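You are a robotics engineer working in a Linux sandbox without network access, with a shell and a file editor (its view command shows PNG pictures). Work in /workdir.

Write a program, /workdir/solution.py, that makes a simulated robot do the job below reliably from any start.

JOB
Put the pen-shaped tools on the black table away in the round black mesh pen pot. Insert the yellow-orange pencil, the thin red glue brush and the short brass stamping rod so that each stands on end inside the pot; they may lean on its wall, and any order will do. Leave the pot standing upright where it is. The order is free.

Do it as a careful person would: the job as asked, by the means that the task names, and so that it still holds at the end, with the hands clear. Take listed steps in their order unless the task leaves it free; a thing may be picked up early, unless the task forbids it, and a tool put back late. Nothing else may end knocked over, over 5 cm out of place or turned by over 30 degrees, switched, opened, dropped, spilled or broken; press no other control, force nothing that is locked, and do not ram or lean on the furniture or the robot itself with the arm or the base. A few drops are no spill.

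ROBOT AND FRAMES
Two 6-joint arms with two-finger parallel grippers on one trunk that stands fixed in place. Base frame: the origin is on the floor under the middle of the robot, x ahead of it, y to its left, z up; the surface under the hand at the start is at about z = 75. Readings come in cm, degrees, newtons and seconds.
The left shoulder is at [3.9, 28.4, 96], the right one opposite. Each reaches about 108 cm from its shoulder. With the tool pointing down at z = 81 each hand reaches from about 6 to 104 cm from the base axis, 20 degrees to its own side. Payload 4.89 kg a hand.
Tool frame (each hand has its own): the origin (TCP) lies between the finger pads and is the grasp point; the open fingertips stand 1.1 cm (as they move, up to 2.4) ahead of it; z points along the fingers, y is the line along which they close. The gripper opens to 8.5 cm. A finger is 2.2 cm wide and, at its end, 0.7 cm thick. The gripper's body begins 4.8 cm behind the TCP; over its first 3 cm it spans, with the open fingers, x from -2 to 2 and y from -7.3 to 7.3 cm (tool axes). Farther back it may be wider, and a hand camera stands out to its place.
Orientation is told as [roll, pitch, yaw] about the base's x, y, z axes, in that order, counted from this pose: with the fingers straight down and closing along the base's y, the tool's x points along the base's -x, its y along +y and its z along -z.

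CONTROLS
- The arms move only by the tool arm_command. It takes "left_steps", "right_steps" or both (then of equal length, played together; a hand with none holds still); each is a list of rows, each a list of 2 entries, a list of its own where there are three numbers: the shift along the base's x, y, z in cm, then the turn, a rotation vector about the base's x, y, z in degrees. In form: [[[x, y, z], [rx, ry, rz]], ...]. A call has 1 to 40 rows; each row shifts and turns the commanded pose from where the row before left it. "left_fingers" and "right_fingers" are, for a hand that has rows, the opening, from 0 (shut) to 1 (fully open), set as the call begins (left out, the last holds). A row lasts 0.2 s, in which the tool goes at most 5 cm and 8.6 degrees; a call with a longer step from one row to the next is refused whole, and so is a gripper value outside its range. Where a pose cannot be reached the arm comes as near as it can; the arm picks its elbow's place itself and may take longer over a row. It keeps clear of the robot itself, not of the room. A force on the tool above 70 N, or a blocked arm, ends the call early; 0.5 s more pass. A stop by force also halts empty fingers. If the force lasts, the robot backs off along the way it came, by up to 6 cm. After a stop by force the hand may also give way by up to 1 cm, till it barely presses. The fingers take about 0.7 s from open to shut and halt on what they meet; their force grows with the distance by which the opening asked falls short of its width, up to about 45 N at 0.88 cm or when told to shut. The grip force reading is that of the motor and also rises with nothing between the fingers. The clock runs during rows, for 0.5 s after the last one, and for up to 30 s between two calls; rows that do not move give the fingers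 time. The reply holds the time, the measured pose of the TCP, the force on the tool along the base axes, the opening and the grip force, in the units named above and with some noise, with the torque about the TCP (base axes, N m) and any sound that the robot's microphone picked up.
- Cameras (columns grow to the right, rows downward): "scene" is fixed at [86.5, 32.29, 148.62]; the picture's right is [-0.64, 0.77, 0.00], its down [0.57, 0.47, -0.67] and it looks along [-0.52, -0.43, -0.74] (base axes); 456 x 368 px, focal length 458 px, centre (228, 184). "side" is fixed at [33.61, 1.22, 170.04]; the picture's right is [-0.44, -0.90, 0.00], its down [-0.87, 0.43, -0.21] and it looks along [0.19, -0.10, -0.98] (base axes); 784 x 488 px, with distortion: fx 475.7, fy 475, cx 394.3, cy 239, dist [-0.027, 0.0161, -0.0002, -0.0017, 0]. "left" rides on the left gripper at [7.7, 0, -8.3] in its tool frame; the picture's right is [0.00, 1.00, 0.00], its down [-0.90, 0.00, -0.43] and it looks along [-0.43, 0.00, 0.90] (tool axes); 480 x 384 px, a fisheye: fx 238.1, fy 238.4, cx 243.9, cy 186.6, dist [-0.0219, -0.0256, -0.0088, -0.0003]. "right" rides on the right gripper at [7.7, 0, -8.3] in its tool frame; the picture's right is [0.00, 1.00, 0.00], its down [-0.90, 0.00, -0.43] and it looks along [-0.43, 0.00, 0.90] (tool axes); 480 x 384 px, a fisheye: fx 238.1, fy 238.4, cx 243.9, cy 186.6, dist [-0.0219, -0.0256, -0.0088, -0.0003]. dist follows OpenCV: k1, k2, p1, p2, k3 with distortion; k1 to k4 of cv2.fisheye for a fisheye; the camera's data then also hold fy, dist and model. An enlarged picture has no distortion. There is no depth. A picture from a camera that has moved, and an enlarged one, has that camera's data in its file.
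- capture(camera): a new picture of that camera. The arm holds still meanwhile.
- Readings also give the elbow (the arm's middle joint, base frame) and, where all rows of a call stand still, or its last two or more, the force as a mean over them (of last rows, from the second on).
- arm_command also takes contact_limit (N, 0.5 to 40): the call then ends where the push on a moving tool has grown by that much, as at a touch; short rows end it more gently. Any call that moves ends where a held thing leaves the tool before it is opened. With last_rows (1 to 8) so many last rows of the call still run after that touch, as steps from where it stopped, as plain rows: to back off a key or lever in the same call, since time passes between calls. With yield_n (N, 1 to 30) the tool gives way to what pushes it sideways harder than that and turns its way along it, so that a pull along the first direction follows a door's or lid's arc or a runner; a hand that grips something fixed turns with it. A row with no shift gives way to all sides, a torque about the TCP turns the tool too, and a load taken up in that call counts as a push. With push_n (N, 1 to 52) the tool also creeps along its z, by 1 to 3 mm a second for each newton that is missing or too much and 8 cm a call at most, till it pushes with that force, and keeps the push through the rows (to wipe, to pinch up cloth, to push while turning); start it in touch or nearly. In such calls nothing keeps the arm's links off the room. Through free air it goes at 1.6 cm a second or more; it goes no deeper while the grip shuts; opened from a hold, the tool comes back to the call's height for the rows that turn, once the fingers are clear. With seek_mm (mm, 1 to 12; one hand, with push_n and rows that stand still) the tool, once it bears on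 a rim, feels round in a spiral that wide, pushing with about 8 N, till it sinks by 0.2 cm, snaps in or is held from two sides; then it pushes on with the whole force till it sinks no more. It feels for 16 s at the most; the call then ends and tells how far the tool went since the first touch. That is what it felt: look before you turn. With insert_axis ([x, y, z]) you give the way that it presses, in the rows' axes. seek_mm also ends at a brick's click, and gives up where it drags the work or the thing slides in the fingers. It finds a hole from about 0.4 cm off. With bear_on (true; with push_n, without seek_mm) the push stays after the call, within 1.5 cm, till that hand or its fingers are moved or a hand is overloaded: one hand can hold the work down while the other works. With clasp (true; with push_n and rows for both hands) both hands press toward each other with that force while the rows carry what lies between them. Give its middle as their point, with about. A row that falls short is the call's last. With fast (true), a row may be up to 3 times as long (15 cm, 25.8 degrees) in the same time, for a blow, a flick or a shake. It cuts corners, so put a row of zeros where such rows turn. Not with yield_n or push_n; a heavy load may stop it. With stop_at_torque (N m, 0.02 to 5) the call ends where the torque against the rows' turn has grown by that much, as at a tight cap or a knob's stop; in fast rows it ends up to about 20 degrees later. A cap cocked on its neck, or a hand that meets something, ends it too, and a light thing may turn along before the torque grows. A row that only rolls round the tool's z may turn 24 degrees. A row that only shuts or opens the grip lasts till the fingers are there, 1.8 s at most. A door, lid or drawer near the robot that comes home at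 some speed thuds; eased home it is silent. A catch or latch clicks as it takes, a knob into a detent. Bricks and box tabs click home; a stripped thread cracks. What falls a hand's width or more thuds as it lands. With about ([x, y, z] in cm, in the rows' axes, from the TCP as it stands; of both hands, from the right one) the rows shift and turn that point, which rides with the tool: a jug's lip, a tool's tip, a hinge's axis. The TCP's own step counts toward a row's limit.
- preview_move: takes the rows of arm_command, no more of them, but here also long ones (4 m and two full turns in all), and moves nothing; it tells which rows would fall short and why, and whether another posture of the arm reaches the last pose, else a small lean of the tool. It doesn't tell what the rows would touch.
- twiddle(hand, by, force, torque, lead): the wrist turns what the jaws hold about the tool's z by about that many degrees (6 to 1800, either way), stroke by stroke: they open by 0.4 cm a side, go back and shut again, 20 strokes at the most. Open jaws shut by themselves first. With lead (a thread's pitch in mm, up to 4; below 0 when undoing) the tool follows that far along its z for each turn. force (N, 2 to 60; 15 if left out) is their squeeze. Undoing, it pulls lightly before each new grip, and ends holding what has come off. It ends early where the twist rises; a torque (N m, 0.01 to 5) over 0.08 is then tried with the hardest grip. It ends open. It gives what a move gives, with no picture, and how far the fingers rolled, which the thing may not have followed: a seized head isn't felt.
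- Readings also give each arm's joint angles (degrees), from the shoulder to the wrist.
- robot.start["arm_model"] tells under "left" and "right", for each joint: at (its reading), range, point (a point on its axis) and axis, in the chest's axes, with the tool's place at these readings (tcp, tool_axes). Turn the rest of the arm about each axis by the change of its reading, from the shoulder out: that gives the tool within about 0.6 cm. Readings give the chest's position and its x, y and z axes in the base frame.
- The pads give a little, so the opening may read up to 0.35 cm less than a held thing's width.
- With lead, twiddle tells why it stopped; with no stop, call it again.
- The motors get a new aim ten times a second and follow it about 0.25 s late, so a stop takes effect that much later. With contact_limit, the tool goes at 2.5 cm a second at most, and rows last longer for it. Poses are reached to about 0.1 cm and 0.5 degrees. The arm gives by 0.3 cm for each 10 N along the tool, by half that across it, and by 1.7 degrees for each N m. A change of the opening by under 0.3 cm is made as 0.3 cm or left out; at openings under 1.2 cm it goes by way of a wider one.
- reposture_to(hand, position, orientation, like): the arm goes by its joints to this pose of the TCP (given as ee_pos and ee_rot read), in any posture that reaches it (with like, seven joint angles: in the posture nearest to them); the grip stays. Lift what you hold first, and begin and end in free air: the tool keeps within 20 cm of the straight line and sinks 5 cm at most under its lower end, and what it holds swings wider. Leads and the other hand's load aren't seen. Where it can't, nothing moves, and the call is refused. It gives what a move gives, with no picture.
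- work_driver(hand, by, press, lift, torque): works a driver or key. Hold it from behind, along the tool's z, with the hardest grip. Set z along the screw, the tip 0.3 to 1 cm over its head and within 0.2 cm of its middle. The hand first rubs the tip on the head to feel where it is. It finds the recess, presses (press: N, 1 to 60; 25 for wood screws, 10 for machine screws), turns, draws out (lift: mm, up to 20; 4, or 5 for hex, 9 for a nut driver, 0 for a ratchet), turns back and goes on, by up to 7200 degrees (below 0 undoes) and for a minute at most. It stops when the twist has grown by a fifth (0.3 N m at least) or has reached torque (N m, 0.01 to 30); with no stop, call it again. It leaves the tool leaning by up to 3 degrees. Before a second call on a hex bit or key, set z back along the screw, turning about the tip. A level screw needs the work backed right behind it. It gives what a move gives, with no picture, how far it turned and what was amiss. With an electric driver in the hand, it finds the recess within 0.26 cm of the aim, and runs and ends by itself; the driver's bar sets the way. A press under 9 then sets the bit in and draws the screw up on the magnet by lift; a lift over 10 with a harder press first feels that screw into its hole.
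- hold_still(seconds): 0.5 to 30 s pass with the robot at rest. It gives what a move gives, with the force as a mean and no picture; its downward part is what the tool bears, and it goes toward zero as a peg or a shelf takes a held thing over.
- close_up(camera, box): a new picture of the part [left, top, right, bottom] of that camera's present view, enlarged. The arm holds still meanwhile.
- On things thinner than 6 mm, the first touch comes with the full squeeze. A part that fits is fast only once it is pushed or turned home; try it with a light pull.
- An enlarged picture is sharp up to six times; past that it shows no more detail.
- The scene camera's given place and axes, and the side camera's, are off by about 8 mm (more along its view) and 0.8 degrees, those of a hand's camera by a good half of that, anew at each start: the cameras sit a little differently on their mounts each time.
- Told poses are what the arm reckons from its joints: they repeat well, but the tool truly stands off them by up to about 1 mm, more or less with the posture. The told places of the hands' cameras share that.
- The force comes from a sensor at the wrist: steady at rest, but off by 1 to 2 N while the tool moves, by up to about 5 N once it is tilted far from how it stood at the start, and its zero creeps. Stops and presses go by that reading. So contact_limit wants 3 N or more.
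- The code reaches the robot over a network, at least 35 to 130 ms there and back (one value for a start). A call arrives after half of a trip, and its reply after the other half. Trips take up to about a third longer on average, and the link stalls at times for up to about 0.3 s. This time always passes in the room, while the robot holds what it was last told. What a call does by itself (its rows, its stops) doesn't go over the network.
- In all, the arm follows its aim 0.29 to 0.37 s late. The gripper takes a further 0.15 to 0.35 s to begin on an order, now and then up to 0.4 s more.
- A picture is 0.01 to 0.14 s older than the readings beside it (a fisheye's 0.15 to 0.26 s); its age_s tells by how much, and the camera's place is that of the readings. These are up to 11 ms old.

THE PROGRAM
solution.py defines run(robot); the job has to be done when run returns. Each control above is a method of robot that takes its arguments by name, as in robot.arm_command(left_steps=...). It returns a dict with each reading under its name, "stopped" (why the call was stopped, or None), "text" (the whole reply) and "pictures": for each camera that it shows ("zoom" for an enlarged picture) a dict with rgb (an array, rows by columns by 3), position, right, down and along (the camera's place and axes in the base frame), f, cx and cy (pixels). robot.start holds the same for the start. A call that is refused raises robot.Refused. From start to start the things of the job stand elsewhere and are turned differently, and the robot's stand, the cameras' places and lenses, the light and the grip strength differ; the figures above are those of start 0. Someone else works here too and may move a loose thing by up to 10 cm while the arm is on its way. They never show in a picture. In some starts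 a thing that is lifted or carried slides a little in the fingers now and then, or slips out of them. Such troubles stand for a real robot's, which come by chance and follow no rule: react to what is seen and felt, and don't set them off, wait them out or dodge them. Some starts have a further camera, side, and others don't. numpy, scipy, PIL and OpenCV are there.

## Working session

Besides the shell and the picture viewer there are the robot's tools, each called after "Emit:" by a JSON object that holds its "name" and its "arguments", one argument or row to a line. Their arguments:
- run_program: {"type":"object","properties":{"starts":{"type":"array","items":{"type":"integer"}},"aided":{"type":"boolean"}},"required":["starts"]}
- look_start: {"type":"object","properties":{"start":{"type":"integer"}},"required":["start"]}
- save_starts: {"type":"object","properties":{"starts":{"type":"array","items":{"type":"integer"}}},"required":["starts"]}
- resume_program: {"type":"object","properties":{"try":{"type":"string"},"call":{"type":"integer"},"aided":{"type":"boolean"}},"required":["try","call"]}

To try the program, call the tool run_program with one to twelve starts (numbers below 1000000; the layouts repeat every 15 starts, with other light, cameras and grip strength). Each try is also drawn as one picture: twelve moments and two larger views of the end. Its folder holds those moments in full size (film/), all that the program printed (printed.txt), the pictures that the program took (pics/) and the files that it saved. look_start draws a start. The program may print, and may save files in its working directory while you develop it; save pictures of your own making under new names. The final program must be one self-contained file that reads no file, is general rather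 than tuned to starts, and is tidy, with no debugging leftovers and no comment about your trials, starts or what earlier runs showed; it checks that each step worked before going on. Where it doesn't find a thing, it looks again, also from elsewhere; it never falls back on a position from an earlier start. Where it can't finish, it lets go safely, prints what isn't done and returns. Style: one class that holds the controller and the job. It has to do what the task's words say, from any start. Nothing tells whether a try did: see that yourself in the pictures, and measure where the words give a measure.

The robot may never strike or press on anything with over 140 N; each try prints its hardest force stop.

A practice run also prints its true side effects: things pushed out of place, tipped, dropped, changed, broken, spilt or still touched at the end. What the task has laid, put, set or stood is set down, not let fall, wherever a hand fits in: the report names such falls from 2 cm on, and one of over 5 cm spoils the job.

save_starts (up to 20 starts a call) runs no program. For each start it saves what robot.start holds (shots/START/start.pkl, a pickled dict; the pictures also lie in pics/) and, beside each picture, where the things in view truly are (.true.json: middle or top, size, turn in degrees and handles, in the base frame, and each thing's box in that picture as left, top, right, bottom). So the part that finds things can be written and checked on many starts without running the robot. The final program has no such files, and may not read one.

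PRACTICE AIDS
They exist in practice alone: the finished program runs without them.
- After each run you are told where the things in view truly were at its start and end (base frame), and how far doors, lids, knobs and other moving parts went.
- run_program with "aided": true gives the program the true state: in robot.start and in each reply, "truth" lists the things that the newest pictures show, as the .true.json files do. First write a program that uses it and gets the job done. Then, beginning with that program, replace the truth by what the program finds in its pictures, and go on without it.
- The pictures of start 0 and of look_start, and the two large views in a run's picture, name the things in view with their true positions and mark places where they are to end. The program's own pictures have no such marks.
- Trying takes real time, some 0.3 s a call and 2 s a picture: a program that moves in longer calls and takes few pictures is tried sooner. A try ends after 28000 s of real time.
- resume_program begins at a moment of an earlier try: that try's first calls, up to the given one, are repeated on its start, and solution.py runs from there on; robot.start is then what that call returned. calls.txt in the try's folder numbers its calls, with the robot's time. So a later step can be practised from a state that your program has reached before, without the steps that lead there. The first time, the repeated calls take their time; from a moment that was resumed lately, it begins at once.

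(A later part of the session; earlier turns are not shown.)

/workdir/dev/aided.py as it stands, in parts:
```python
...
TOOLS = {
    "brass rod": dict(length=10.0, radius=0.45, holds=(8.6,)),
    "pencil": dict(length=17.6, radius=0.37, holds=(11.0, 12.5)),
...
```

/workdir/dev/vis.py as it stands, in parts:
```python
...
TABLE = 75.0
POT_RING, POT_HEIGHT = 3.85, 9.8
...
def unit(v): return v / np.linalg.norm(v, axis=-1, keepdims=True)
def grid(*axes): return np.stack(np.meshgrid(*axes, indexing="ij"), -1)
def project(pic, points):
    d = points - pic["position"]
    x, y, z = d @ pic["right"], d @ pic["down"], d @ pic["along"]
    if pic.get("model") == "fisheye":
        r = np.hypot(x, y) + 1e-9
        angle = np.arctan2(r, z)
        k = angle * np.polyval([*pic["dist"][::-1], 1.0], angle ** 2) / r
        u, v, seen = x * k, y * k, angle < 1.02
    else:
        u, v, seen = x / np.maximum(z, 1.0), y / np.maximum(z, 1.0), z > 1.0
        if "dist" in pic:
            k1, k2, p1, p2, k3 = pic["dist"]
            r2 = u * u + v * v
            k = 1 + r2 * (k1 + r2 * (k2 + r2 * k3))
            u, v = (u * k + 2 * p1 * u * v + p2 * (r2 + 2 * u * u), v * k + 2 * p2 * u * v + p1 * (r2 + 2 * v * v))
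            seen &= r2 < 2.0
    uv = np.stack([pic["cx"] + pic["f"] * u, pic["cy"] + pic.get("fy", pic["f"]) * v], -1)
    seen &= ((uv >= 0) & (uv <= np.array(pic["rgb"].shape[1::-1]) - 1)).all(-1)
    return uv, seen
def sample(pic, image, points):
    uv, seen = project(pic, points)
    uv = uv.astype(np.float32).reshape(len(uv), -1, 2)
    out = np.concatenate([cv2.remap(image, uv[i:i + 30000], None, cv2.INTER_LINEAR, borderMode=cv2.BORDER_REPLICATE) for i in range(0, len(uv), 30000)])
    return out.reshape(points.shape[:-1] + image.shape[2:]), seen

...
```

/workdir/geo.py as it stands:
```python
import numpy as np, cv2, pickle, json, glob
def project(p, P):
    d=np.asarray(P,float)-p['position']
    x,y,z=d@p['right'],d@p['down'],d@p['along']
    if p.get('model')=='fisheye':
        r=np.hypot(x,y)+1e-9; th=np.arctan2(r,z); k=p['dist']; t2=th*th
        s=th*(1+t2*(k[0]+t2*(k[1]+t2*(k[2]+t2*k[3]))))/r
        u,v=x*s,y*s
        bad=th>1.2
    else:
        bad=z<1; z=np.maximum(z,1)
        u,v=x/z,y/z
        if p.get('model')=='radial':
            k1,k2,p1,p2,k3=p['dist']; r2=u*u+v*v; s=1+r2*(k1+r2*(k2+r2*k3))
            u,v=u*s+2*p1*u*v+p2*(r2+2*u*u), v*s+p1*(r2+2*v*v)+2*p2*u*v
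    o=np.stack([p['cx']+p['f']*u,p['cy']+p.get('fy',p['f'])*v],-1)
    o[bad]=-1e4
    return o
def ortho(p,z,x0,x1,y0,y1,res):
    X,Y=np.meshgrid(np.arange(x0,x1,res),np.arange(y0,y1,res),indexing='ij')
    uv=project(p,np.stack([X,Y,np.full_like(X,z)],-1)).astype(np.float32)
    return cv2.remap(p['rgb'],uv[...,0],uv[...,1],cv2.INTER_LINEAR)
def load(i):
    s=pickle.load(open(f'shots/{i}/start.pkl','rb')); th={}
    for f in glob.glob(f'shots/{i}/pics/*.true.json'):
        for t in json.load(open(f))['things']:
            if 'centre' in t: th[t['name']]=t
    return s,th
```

View /workdir/v/a.png

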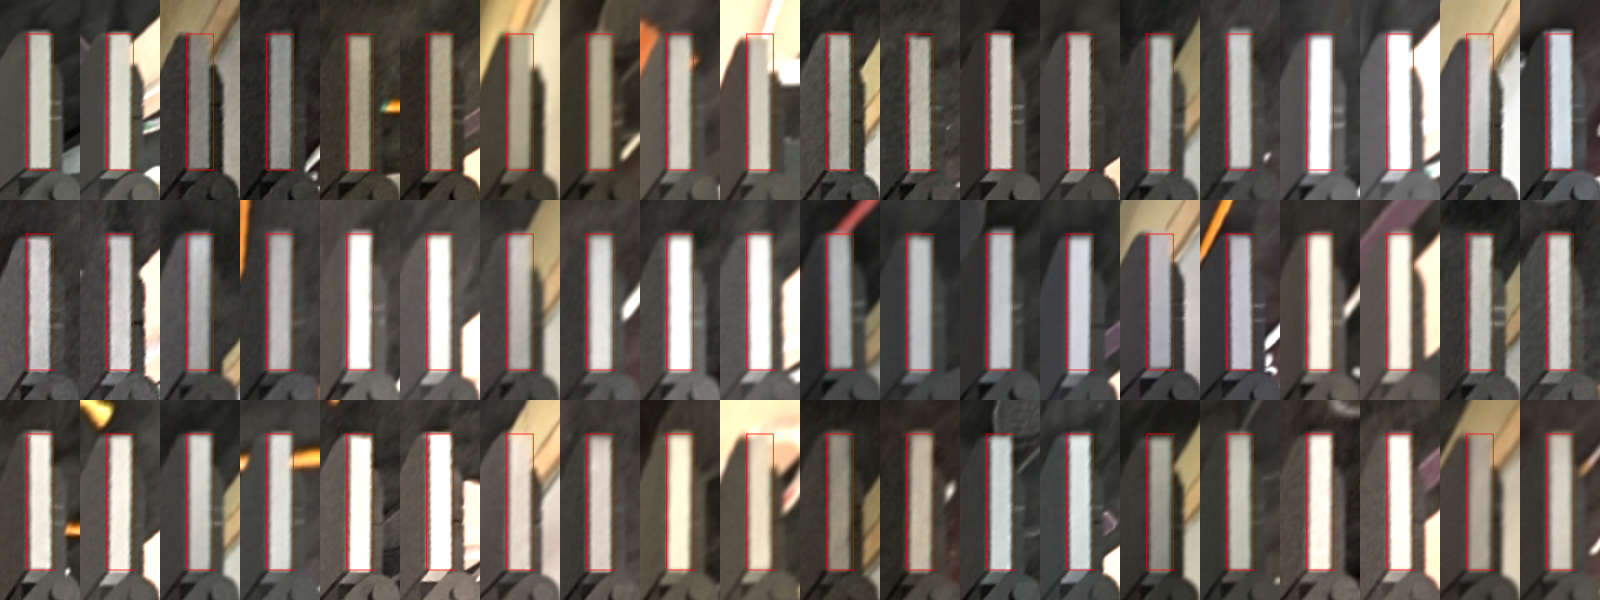

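```bash
cd /workdir/dev; cat >> vis.py <<'E'

from scipy.signal import fftconvolve
TOOLS = {
    "brass rod": dict(length=10.0, radius=0.45, parts=((10.0, "yellow"),)),
    "pencil": dict(length=17.6, radius=0.37, parts=((1.3, "teal"), (17.6, "yellow"))),
    "brush": dict(length=17.0, radius=0.45, parts=((13.0, "red"), (15.0, "pale"), (17.0, "yellow"))),
}
COLOURS = ("yellow", "red", "teal", "pale")
def ramp(v, low, high): return np.clip((v - low) / (high - low), 0.0, 1.0)
def plane(centre, reach, step, z):
    reach = np.broadcast_to(reach, 2)
    return grid(np.arange(centre[0] - reach[0], centre[0] + reach[0], step), np.arange(centre[1] - reach[1], centre[1] + reach[1], step), [z])[:, :, 0]
def rectify(pic, points, step):
    scale = step * pic["f"] / np.linalg.norm(points.mean((0, 1)) - pic["position"])
    return sample(pic, cv2.GaussianBlur(pic["rgb"].astype(np.float32), (0, 0), max(0.4, 0.4 * scale)), points)
def colours(rgb, width):
    size = int(width) | 1
    back = cv2.morphologyEx(cv2.GaussianBlur(rgb, (0, 0), width / 20), cv2.MORPH_OPEN, cv2.getStructuringElement(cv2.MORPH_ELLIPSE, (size, size)))
    r, g, b = np.moveaxis(cv2.GaussianBlur(rgb, (0, 0), width / 25) - back, -1, 0)
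    warm = ramp(r - b, 12, 36) * ramp((r - b) / np.maximum(r, 1), 0.15, 0.3)
    yellow = ramp((g - b) / np.maximum(r - b, 1), 0.22, 0.42)
    teal = ramp(g - r, 2, 14) * ramp(g, 10, 30)
    pale = ramp(np.minimum(g, b), 20, 50) * (1 - warm)
    return np.dstack([warm * yellow, warm * (1 - yellow), teal, pale]).astype(np.float32)
def match(name, s, profile, seen):
    """Best fit of a tool's colours to a profile along a line: (score, where its foot is, direction)."""
    tool = TOOLS[name]; step = s[1] - s[0]
    t = np.arange(-1.5, tool["length"] + 1.5, step)
    pattern = np.zeros((len(t), len(COLOURS)))
    start = 0.0
    for end, colour in tool["parts"]:
        pattern[(t >= start) & (t < end), COLOURS.index(colour)] = 1; start = end
    body = COLOURS.index("red" if name == "brush" else "yellow")
    pattern[(t < 0) | (t >= tool["length"]), body] = -2.0
    pattern[(t > 0) & (t < tool["length"]) & (pattern[:, body] == 0), body] = -0.5
    pattern /= tool["length"] / step
    best = []
    for way in (1, -1):
        fit = sum(np.correlate((profile[:, c] * seen)[::way], pattern[:, c], "valid") for c in range(len(COLOURS)))
        fit -= 0.6 * np.correlate(1.0 - seen[::way], -np.minimum(pattern[:, body], 0), "valid")
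        flat = np.flatnonzero(fit > fit.max() - 0.004)
        best.append((fit.max(), s[::way][flat].mean() + 1.5 * way, way))
    return max(best)
def find_lying(pic, centre, reach, step):
    points = plane(centre, reach, step, TABLE + 0.45)
    rgb, seen = rectify(pic, points, step)
    maps = colours(rgb, 2.2 / step) * seen[..., None]
    maps = np.dstack([maps, seen]).astype(np.float32)
    found = []
    for colour, names in ((0, ("brass rod", "pencil")), (1, ("brush",))):
        mask = maps[..., colour] > 0.5
        lines = cv2.HoughLinesP(mask.astype(np.uint8), 1, np.pi / 180, int(3 / step), minLineLength=4 / step, maxLineGap=0.8 / step)
        if lines is None: continue
        xy = points[mask][:, :2]; done = []
        for v0, u0, v1, u1 in lines[:, 0]:
            a, b = points[u0, v0, :2], points[u1, v1, :2]
            mid, d, half = (a + b) / 2, unit(b - a), np.linalg.norm(b - a) / 2
            for grow in (0, 2, 5, 8):
                near = xy[(np.abs((xy - mid) @ [-d[1], d[0]]) < 0.8) & (np.abs((xy - mid) @ d) < min(half + grow, 10))]
                if len(near) < 5: break
                mid = near.mean(0); d = np.linalg.eigh(np.cov(near.T))[1][:, 1]
            if any(np.linalg.norm(mid - m) < 1.5 and abs(d @ e) > 0.999 for m, e in done): continue
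            done.append((mid, d))
            s = np.arange(-22, 22, 0.1)
            at = (mid + s[:, None, None] * d + np.array([-0.12, 0, 0.12])[:, None] * [-d[1], d[0]] - points[0, 0, :2]) / step
            at = at[..., ::-1].astype(np.float32)
            profile = cv2.remap(maps[..., :4], at, None, cv2.INTER_LINEAR).max(1)
            ok = cv2.remap(maps[..., 4], at, None, cv2.INTER_LINEAR).min(1)
            for name in names:
                score, foot, way = match(name, s, profile, ok)
                ends = mid + (foot + way * np.array([[0], [TOOLS[name]["length"]]])) * d
                if score > 0.3: found.append((score, name, np.c_[ends, [TABLE + TOOLS[name]["radius"]] * 2]))
    return sorted(found, key=lambda f: -f[0])

def ring_map(pic, centre, reach, step, z):
    pad = POT_RING + 1.0
    n = int(pad / step)
    points = plane(centre, np.add(reach, n * step), step, z)
    rgb, seen = rectify(pic, points, step)
    grey = cv2.GaussianBlur(np.log(rgb.mean(2) + 12), (0, 0), 0.7)
    gx, gy = np.gradient(grey, step)
    g = gx + 1j * gy
    field = g * g / (np.abs(g) ** 2 + 0.5 ** 2) * cv2.erode(seen.astype(np.uint8), np.ones((5, 5)))
    k = grid(*[np.arange(-n, n + 1) * step] * 2) @ [1, 1j]
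    weight = np.exp(-0.5 * ((np.abs(k) - POT_RING) / 0.22) ** 2)
    kernel = weight * np.exp(-2j * np.angle(k)) / weight.sum()
    return fftconvolve(field, kernel, "valid").real, points[n:-n, n:-n, :2]
def find_pot(pic, centre, reach, step):
    rim, xy = ring_map(pic, centre, reach, step, TABLE + POT_HEIGHT - 0.2)
    foot, _ = ring_map(pic, centre, reach, step, TABLE + 0.5)
    score = np.minimum(rim, foot) + 0.5 * (rim + foot)
    i = np.unravel_index(score.argmax(), score.shape)
    far = np.linalg.norm(xy - xy[i], axis=-1) > 3
    return score[i], xy[i], rim[i], foot[i], score[far].max() if far.any() else 0
E
cat > t_det.py <<'E'
import sys; sys.path.insert(0,'..')
import os; os.chdir('/workdir')
from geo import load
from vis import *
import time, pickle
TRUE={"brass rod":"brass flower stamp","pencil":"pencil","brush":"glue brush"}
sh=pickle.load(open('dev/shifts.pkl','rb'))
for i in range(15):
  s,th=load(i)
  for cam in ('scene','side','left','right'):
    p=s['pictures'][cam]
    if cam in('left','right'):
        R=Rotation.from_euler('xyz',s[cam+'_ee_rot'],degrees=True).as_matrix()@np.diag([-1.,1,-1]); p=dict(p,position=p['position']+R@sh[i,cam])
    t0=time.time(); f=find_lying(p,(70,0),(36,62),0.2); t1=time.time()
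    o=''
    for n in TOOLS:
        c=np.array(th[TRUE[n]]['centre'])
        good=[x for x in f if x[1]==n and np.linalg.norm(x[2].mean(0)-c)<4]; bad=[x for x in f if x[1]==n and np.linalg.norm(x[2].mean(0)-c)>=4]
        if good:
            e=good[0][2]; d=e[1]-e[0]; a=(np.degrees(np.arctan2(d[1],d[0]))-th[TRUE[n]]['yaw']+90)%360-90
            o+='%.2f(%4.1f,%4.1f,%4.0f)'%(good[0][0],*(e.mean(0)-c)[:2],a)
        else: o+='   -'+' '*16
        o+=('/%.2f '%bad[0][0] if bad else '      ')
    r=find_pot(p,(70,0),(30,48),0.2); e=r[1]-th['pen pot']['centre'][:2]
    print('%2d %5s'%(i,cam),o,'pot %.2f (%.1f,%.1f) %.2f %.2f /%.2f'%(r[0],*e,*r[2:]))
print(t1-t0,time.time()-t1)
E
python3 t_det.py
```

```text
 0 scene 0.91(-0.4,-0.9,  -1)/0.69 0.96(-0.0,-0.8, 180)/0.59 0.86( 0.0,-0.8,  -2)       pot 0.87 (0.0,-1.0) 0.61 0.38 /0.29
 0  side 0.94( 0.6,-0.0, 179)/0.69 0.93( 0.5, 0.4, 180)/0.58 0.96( 0.3, 0.5,  -1)       pot 0.73 (0.4,-0.2) 0.40 0.35 /0.32
 0  left 0.92( 0.1,-0.0,  -0)/0.69 0.85( 0.1, 0.5, 180)/0.60    -                       pot 0.71 (-0.2,0.4) 0.47 0.32 /0.39
 0 right    -                /0.69 0.92(-0.0, 0.5, 181)      0.95(-0.2, 0.3,   0)       pot 0.24 (28.2,-32.6) 0.11 0.14 /0.24
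 1 scene 0.73(-1.4,-0.5,  -0)/0.69 0.97(-0.3,-1.7, 180)/0.55 0.68(-1.3,-2.5,   4)       pot 1.06 (-0.5,-1.4) 0.53 0.54 /0.32
 1  side 0.92(-0.2,-0.1,  -0)/0.69 0.96(-0.2,-0.3, 180)/0.59 0.97( 0.1,-0.3,  -0)       pot 0.77 (-0.3,-0.4) 0.43 0.37 /0.45
 1  left 0.91( 0.1, 0.1,   0)/0.64 0.83( 0.0,-0.1, 181)/0.59    -                       pot 0.65 (-0.1,0.6) 0.32 0.33 /0.28
 1 right    -                /0.92 0.52(-0.6,-3.7, 180)      0.97(-0.1,-0.2,  -1)       pot 0.79 (-0.5,-0.4) 0.39 0.41 /0.35
 2 scene 0.90(-0.3, 0.5,  -1)/0.69 0.95(-0.6, 0.2, 179)/0.57 0.94(-0.4, 0.5,   1)       pot 0.89 (-0.3,0.4) 0.59 0.40 /0.26
 2  side 0.90( 0.7, 0.7,  -0)/0.69 0.95( 0.5, 0.3, 180)/0.60 0.90( 0.8, 0.7,   1)       pot 0.73 (0.3,0.4) 0.39 0.36 /0.30
 2  left 0.89( 0.3,-0.0,  -1)         -                /0.60    -                       pot 0.81 (0.3,0.2) 0.52 0.37 /0.32
 2 right    -                /0.69 0.96( 0.1,-0.2, 180)      0.95( 0.1, 0.1,   0)       pot 0.79 (0.3,-0.2) 0.39 0.40 /0.40
 3 scene 0.86(-1.8,-0.0, 181)/0.69 0.97(-1.5,-0.9, 180)/0.61 0.48(-2.2,-1.1,   3)       pot 1.16 (-1.3,-0.5) 0.61 0.57 /0.30
 3  side 0.91(-0.1, 0.0, 180)/0.69 0.96(-0.4, 0.1, 180)/0.59 0.97(-0.2,-0.2,  -1)       pot 0.75 (-0.5,-0.3) 0.39 0.37 /0.28
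 3  left 0.87( 0.4,-0.1, 180)/0.68 0.95(-0.1, 0.1, 180)/0.60 0.94( 0.2,-0.3,  -0)       pot 0.47 (-0.3,0.3) 0.23 0.25 /0.37
 3 right 0.89(-0.1,-0.8, 178)/0.69 0.95(-0.4,-0.3, 181)/0.52 0.97(-0.1,-0.7,  -1)       pot 0.64 (-0.5,-0.9) 0.31 0.36 /0.26
 4 scene 0.90(-2.0, 0.1,  -1)/0.69 0.94(-1.4,-0.4, 180)/0.56 0.67(-1.7,-0.4,  -3)/0.34  pot 1.05 (-1.4,-0.4) 0.55 0.52 /0.32
 4  side 0.88(-0.1, 0.5, 180)/0.69 0.96(-0.4, 0.3, 180)/0.60 0.98(-0.2, 0.6,  -0)       pot 0.67 (-0.6,0.4) 0.37 0.32 /0.31
 4  left 0.89( 0.1,-0.4, 180)/0.69 0.94(-0.1,-0.8, 180)/0.60 0.69(-0.1, 3.7, 180)       pot 0.51 (0.4,-0.4) 0.21 0.38 /0.31
 4 right    -                /0.69 0.96(-0.3,-0.7, 180)         -                       pot 0.34 (40.8,-16.0) 0.13 0.30 /0.29
 5 scene 0.89(-2.1,-0.2,  -1)/0.69 0.95(-2.2,-0.6, 180)/0.60 0.91(-2.3,-0.8,  -1)       pot 0.95 (-1.8,-0.3) 0.57 0.44 /0.26
 5  side 0.88( 0.1, 1.5,  -0)/0.69 0.93(-0.3, 1.0, 179)/0.60 0.90(-0.4, 1.1,   0)       pot 0.63 (0.2,0.9) 0.37 0.30 /0.32
 5  left 0.89( 0.1, 0.1,  -1)/0.85 0.55(-0.1, 0.2, 179)/0.60    -                       pot 0.73 (0.0,0.1) 0.46 0.33 /0.40
 5 right 0.81(-0.1, 0.2,  -0)/0.68 0.85(-1.6,-0.7,  -0)/0.51 0.95(-0.5, 0.1,   0)       pot 0.68 (-0.6,-0.3) 0.35 0.34 /0.32
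 6 scene 0.85(-1.1, 0.3,   1)/0.69 0.98(-0.8,-0.8, 180)/0.59    -                       pot 1.02 (-0.8,-0.2) 0.58 0.49 /0.37
 6  side 0.91(-0.5, 1.3,   1)/0.69 0.83( 0.1, 1.4, 180)/0.59 0.96(-0.2, 0.9,   1)       pot 0.67 (-0.6,0.8) 0.41 0.31 /0.42
 6  left 0.89( 0.4,-0.1,  -1)/0.68 0.76( 1.5, 0.7,  -0)/0.60 0.94( 0.0,-0.4,   0)       pot 0.68 (-0.4,0.0) 0.38 0.33 /0.28
 6 right 0.92( 0.3, 0.0,   1)/0.69 0.95( 0.2, 0.0, 180)/0.58 0.98( 0.2,-0.2,  -0)       pot 0.65 (-0.2,-0.2) 0.32 0.35 /0.38
 7 scene 0.90( 1.0,-0.3,  -0)/0.69 0.93( 0.9, 0.3, 179)/0.58 0.94( 0.2, 0.2,  -1)/0.40  pot 0.78 (0.7,-0.3) 0.50 0.35 /0.31
 7  side 0.93(-0.6,-0.2,   1)/0.69 0.69( 1.3, 0.3, 180)/0.59 0.91(-0.0,-0.1,   0)       pot 0.66 (-0.5,-0.5) 0.36 0.32 /0.32
 7  left 0.89( 0.4,-0.0,   1)/0.68 0.86( 0.4,-0.0, 180)/0.60    -                       pot 0.45 (0.5,0.3) 0.25 0.22 /0.37
 7 right    -                /0.69 0.95( 0.6, 0.3, 180)      0.72( 0.5, 0.3,   0)       pot 0.36 (-31.5,-32.1) 0.18 0.18 /0.32
 8 scene 0.96(-2.2, 0.8, 180)/0.69 0.93(-1.7, 1.1, 181)/0.55 0.88(-1.9, 1.5,  -1)       pot 0.90 (-1.8,0.9) 0.54 0.42 /0.36
 8  side 0.90( 0.7, 0.5,  -0)/0.69 0.95( 1.3, 0.3, 181)/0.60 0.97( 1.1, 0.3,   1)       pot 0.66 (0.6,0.3) 0.33 0.33 /0.36
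 8  left 0.89(-0.1, 0.2,  -0)/0.69 0.88(-0.6, 0.6, 180)/0.60    -                /0.65  pot 0.50 (-0.8,-0.1) 0.22 0.35 /0.38
 8 right    -                /0.69 0.94( 0.7,-0.1, 180)      0.97( 0.3, 0.0,   0)       pot 0.41 (24.4,-27.5) 0.22 0.20 /0.31
 9 scene 0.95(-0.9,-2.0, 180)/0.69 0.95(-0.7,-2.0, 180)/0.58 0.94(-0.7,-2.1,   1)       pot 0.79 (-0.6,-1.6) 0.49 0.37 /0.40
 9  side 0.90( 0.1, 0.8, 180)/0.69 0.92(-0.0, 0.2, 180)/0.60 0.93(-0.2, 0.2,  -1)       pot 0.46 (-0.2,0.8) 0.33 0.20 /0.40
 9  left 0.89(-0.1,-0.1, 180)/0.66 0.92( 0.1,-0.3, 180)/0.60 0.53(-0.1,-0.1,  -1)       pot 0.85 (0.2,0.2) 0.47 0.41 /0.36
 9 right 0.58(-0.3,-1.7, 180)/0.61 0.86(-0.2,-0.5, 180)/0.33 0.74(-0.2,-0.3,  -2)       pot 0.66 (-0.4,-0.4) 0.35 0.32 /0.32
10 scene 0.96( 0.4, 0.8,   0)/0.69 0.92( 0.9, 1.6, 181)/0.56 0.95( 1.2, 2.1,  -1)       pot 0.90 (0.6,1.2) 0.52 0.42 /0.27
10  side 0.90(-0.1, 0.3,  -0)/0.69 0.94(-0.1, 0.6, 180)/0.60 0.96(-0.3, 0.6,  -1)       pot 0.73 (0.2,0.2) 0.37 0.36 /0.51
10  left 0.84( 0.1, 0.4,  -0)/0.57 0.41(-0.4, 0.8, 181)/0.61 0.84(-0.6, 1.4,  -1)       pot 0.66 (-0.4,0.4) 0.32 0.36 /0.26
10 right 0.72(-0.3, 0.3,   0)/0.83 0.69(-0.4, 0.3, 180)/0.65 0.91(-0.3, 0.2,   0)       pot 0.57 (-0.4,0.2) 0.31 0.28 /0.31
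11 scene 0.85(-0.7, 0.2,  -0)/0.69 0.95(-0.6,-0.2, 181)/0.56 0.96(-0.4,-0.2,  -1)/0.40  pot 0.86 (-0.1,-0.2) 0.49 0.41 /0.27
11  side 0.90(-0.1,-0.6,   0)/0.69 0.96(-0.0,-0.7, 181)/0.60 0.97( 0.2,-0.4,   1)       pot 0.74 (-0.3,-0.2) 0.42 0.35 /0.38
11  left 0.91( 0.2,-0.3,   0)/0.69 0.94( 0.1,-0.4, 180)/0.59    -                       pot 0.54 (0.3,0.0) 0.26 0.28 /0.32
11 right 0.95( 0.2,-0.0,  -1)/0.71 0.93( 0.1,-0.2, 180)/0.58 0.98( 0.0, 0.1,   1)       pot 0.26 (6.5,12.6) 0.14 0.13 /0.25
12 scene 0.89(-0.8,-1.5, 182)/0.69 0.95(-0.3,-1.6, 181)/0.60 0.93(-0.1,-1.5,  -1)       pot 0.86 (-0.4,-1.1) 0.58 0.38 /0.24
12  side 0.92( 0.6, 0.2, 181)/0.69 0.95( 0.5,-0.0, 180)/0.59 0.98( 0.4, 0.3,  -0)       pot 0.70 (0.4,0.1) 0.34 0.36 /0.35
12  left 0.87(-0.0,-0.4, 181)/0.68 0.89(-0.1,-0.3, 181)/0.61    -                       pot 0.35 (-0.4,-0.9) 0.17 0.20 /0.29
12 right    -                /0.69 0.97(-0.2, 0.1, 180)      0.97(-0.2, 0.1,   1)       pot 0.39 (0.0,-0.1) 0.19 0.22 /0.27
13 scene 0.91( 0.8,-1.8,   2)/0.69 0.93( 2.2,-1.8, 181)/0.57 0.69( 0.4,-2.5,   2)       pot 1.13 (1.1,-1.8) 0.62 0.55 /0.38
13  side 0.93( 0.2,-1.0,   0)/0.69 0.95( 0.3,-0.7, 180)/0.57 0.94( 0.2,-1.3,   1)       pot 0.88 (0.5,-0.8) 0.56 0.40 /0.45
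13  left 0.90( 0.2,-0.2,   0)/0.80 0.63(-2.5, 1.3,  -1)/0.60 0.96( 0.0,-0.2,  -0)       pot 0.77 (0.1,0.2) 0.37 0.42 /0.37
13 right 0.82(-0.1, 0.0,   1)/0.68 0.94( 0.2,-0.1, 181)/0.62 0.97(-0.2,-0.4,   1)       pot 0.66 (-0.5,0.0) 0.33 0.34 /0.39
14 scene 0.88( 0.1, 0.9, 180)/0.69 0.96( 0.2, 0.6, 181)/0.60 0.95(-0.0, 0.8,  -0)       pot 0.88 (0.2,0.8) 0.59 0.39 /0.31
14  side 0.86( 0.8, 1.0, 180)/0.69 0.97( 0.2, 0.3, 180)/0.61 0.94( 0.4, 0.6,   0)       pot 0.63 (0.0,0.6) 0.35 0.31 /0.28
14  left 0.89( 0.2,-0.3,  -0)/0.69 0.89(-0.3,-0.7, 180)/0.60 0.68( 0.0,-0.3,  -0)       pot 0.62 (0.0,0.0) 0.44 0.27 /0.38
14 right 0.86(-0.0,-0.4, 178)/0.69 0.96(-0.1,-0.4, 180)/0.61 0.92(-0.2,-0.4,   2)       pot 0.49 (-0.4,-0.8) 0.24 0.24 /0.25
0.05409383773803711 0.07206964492797852
```

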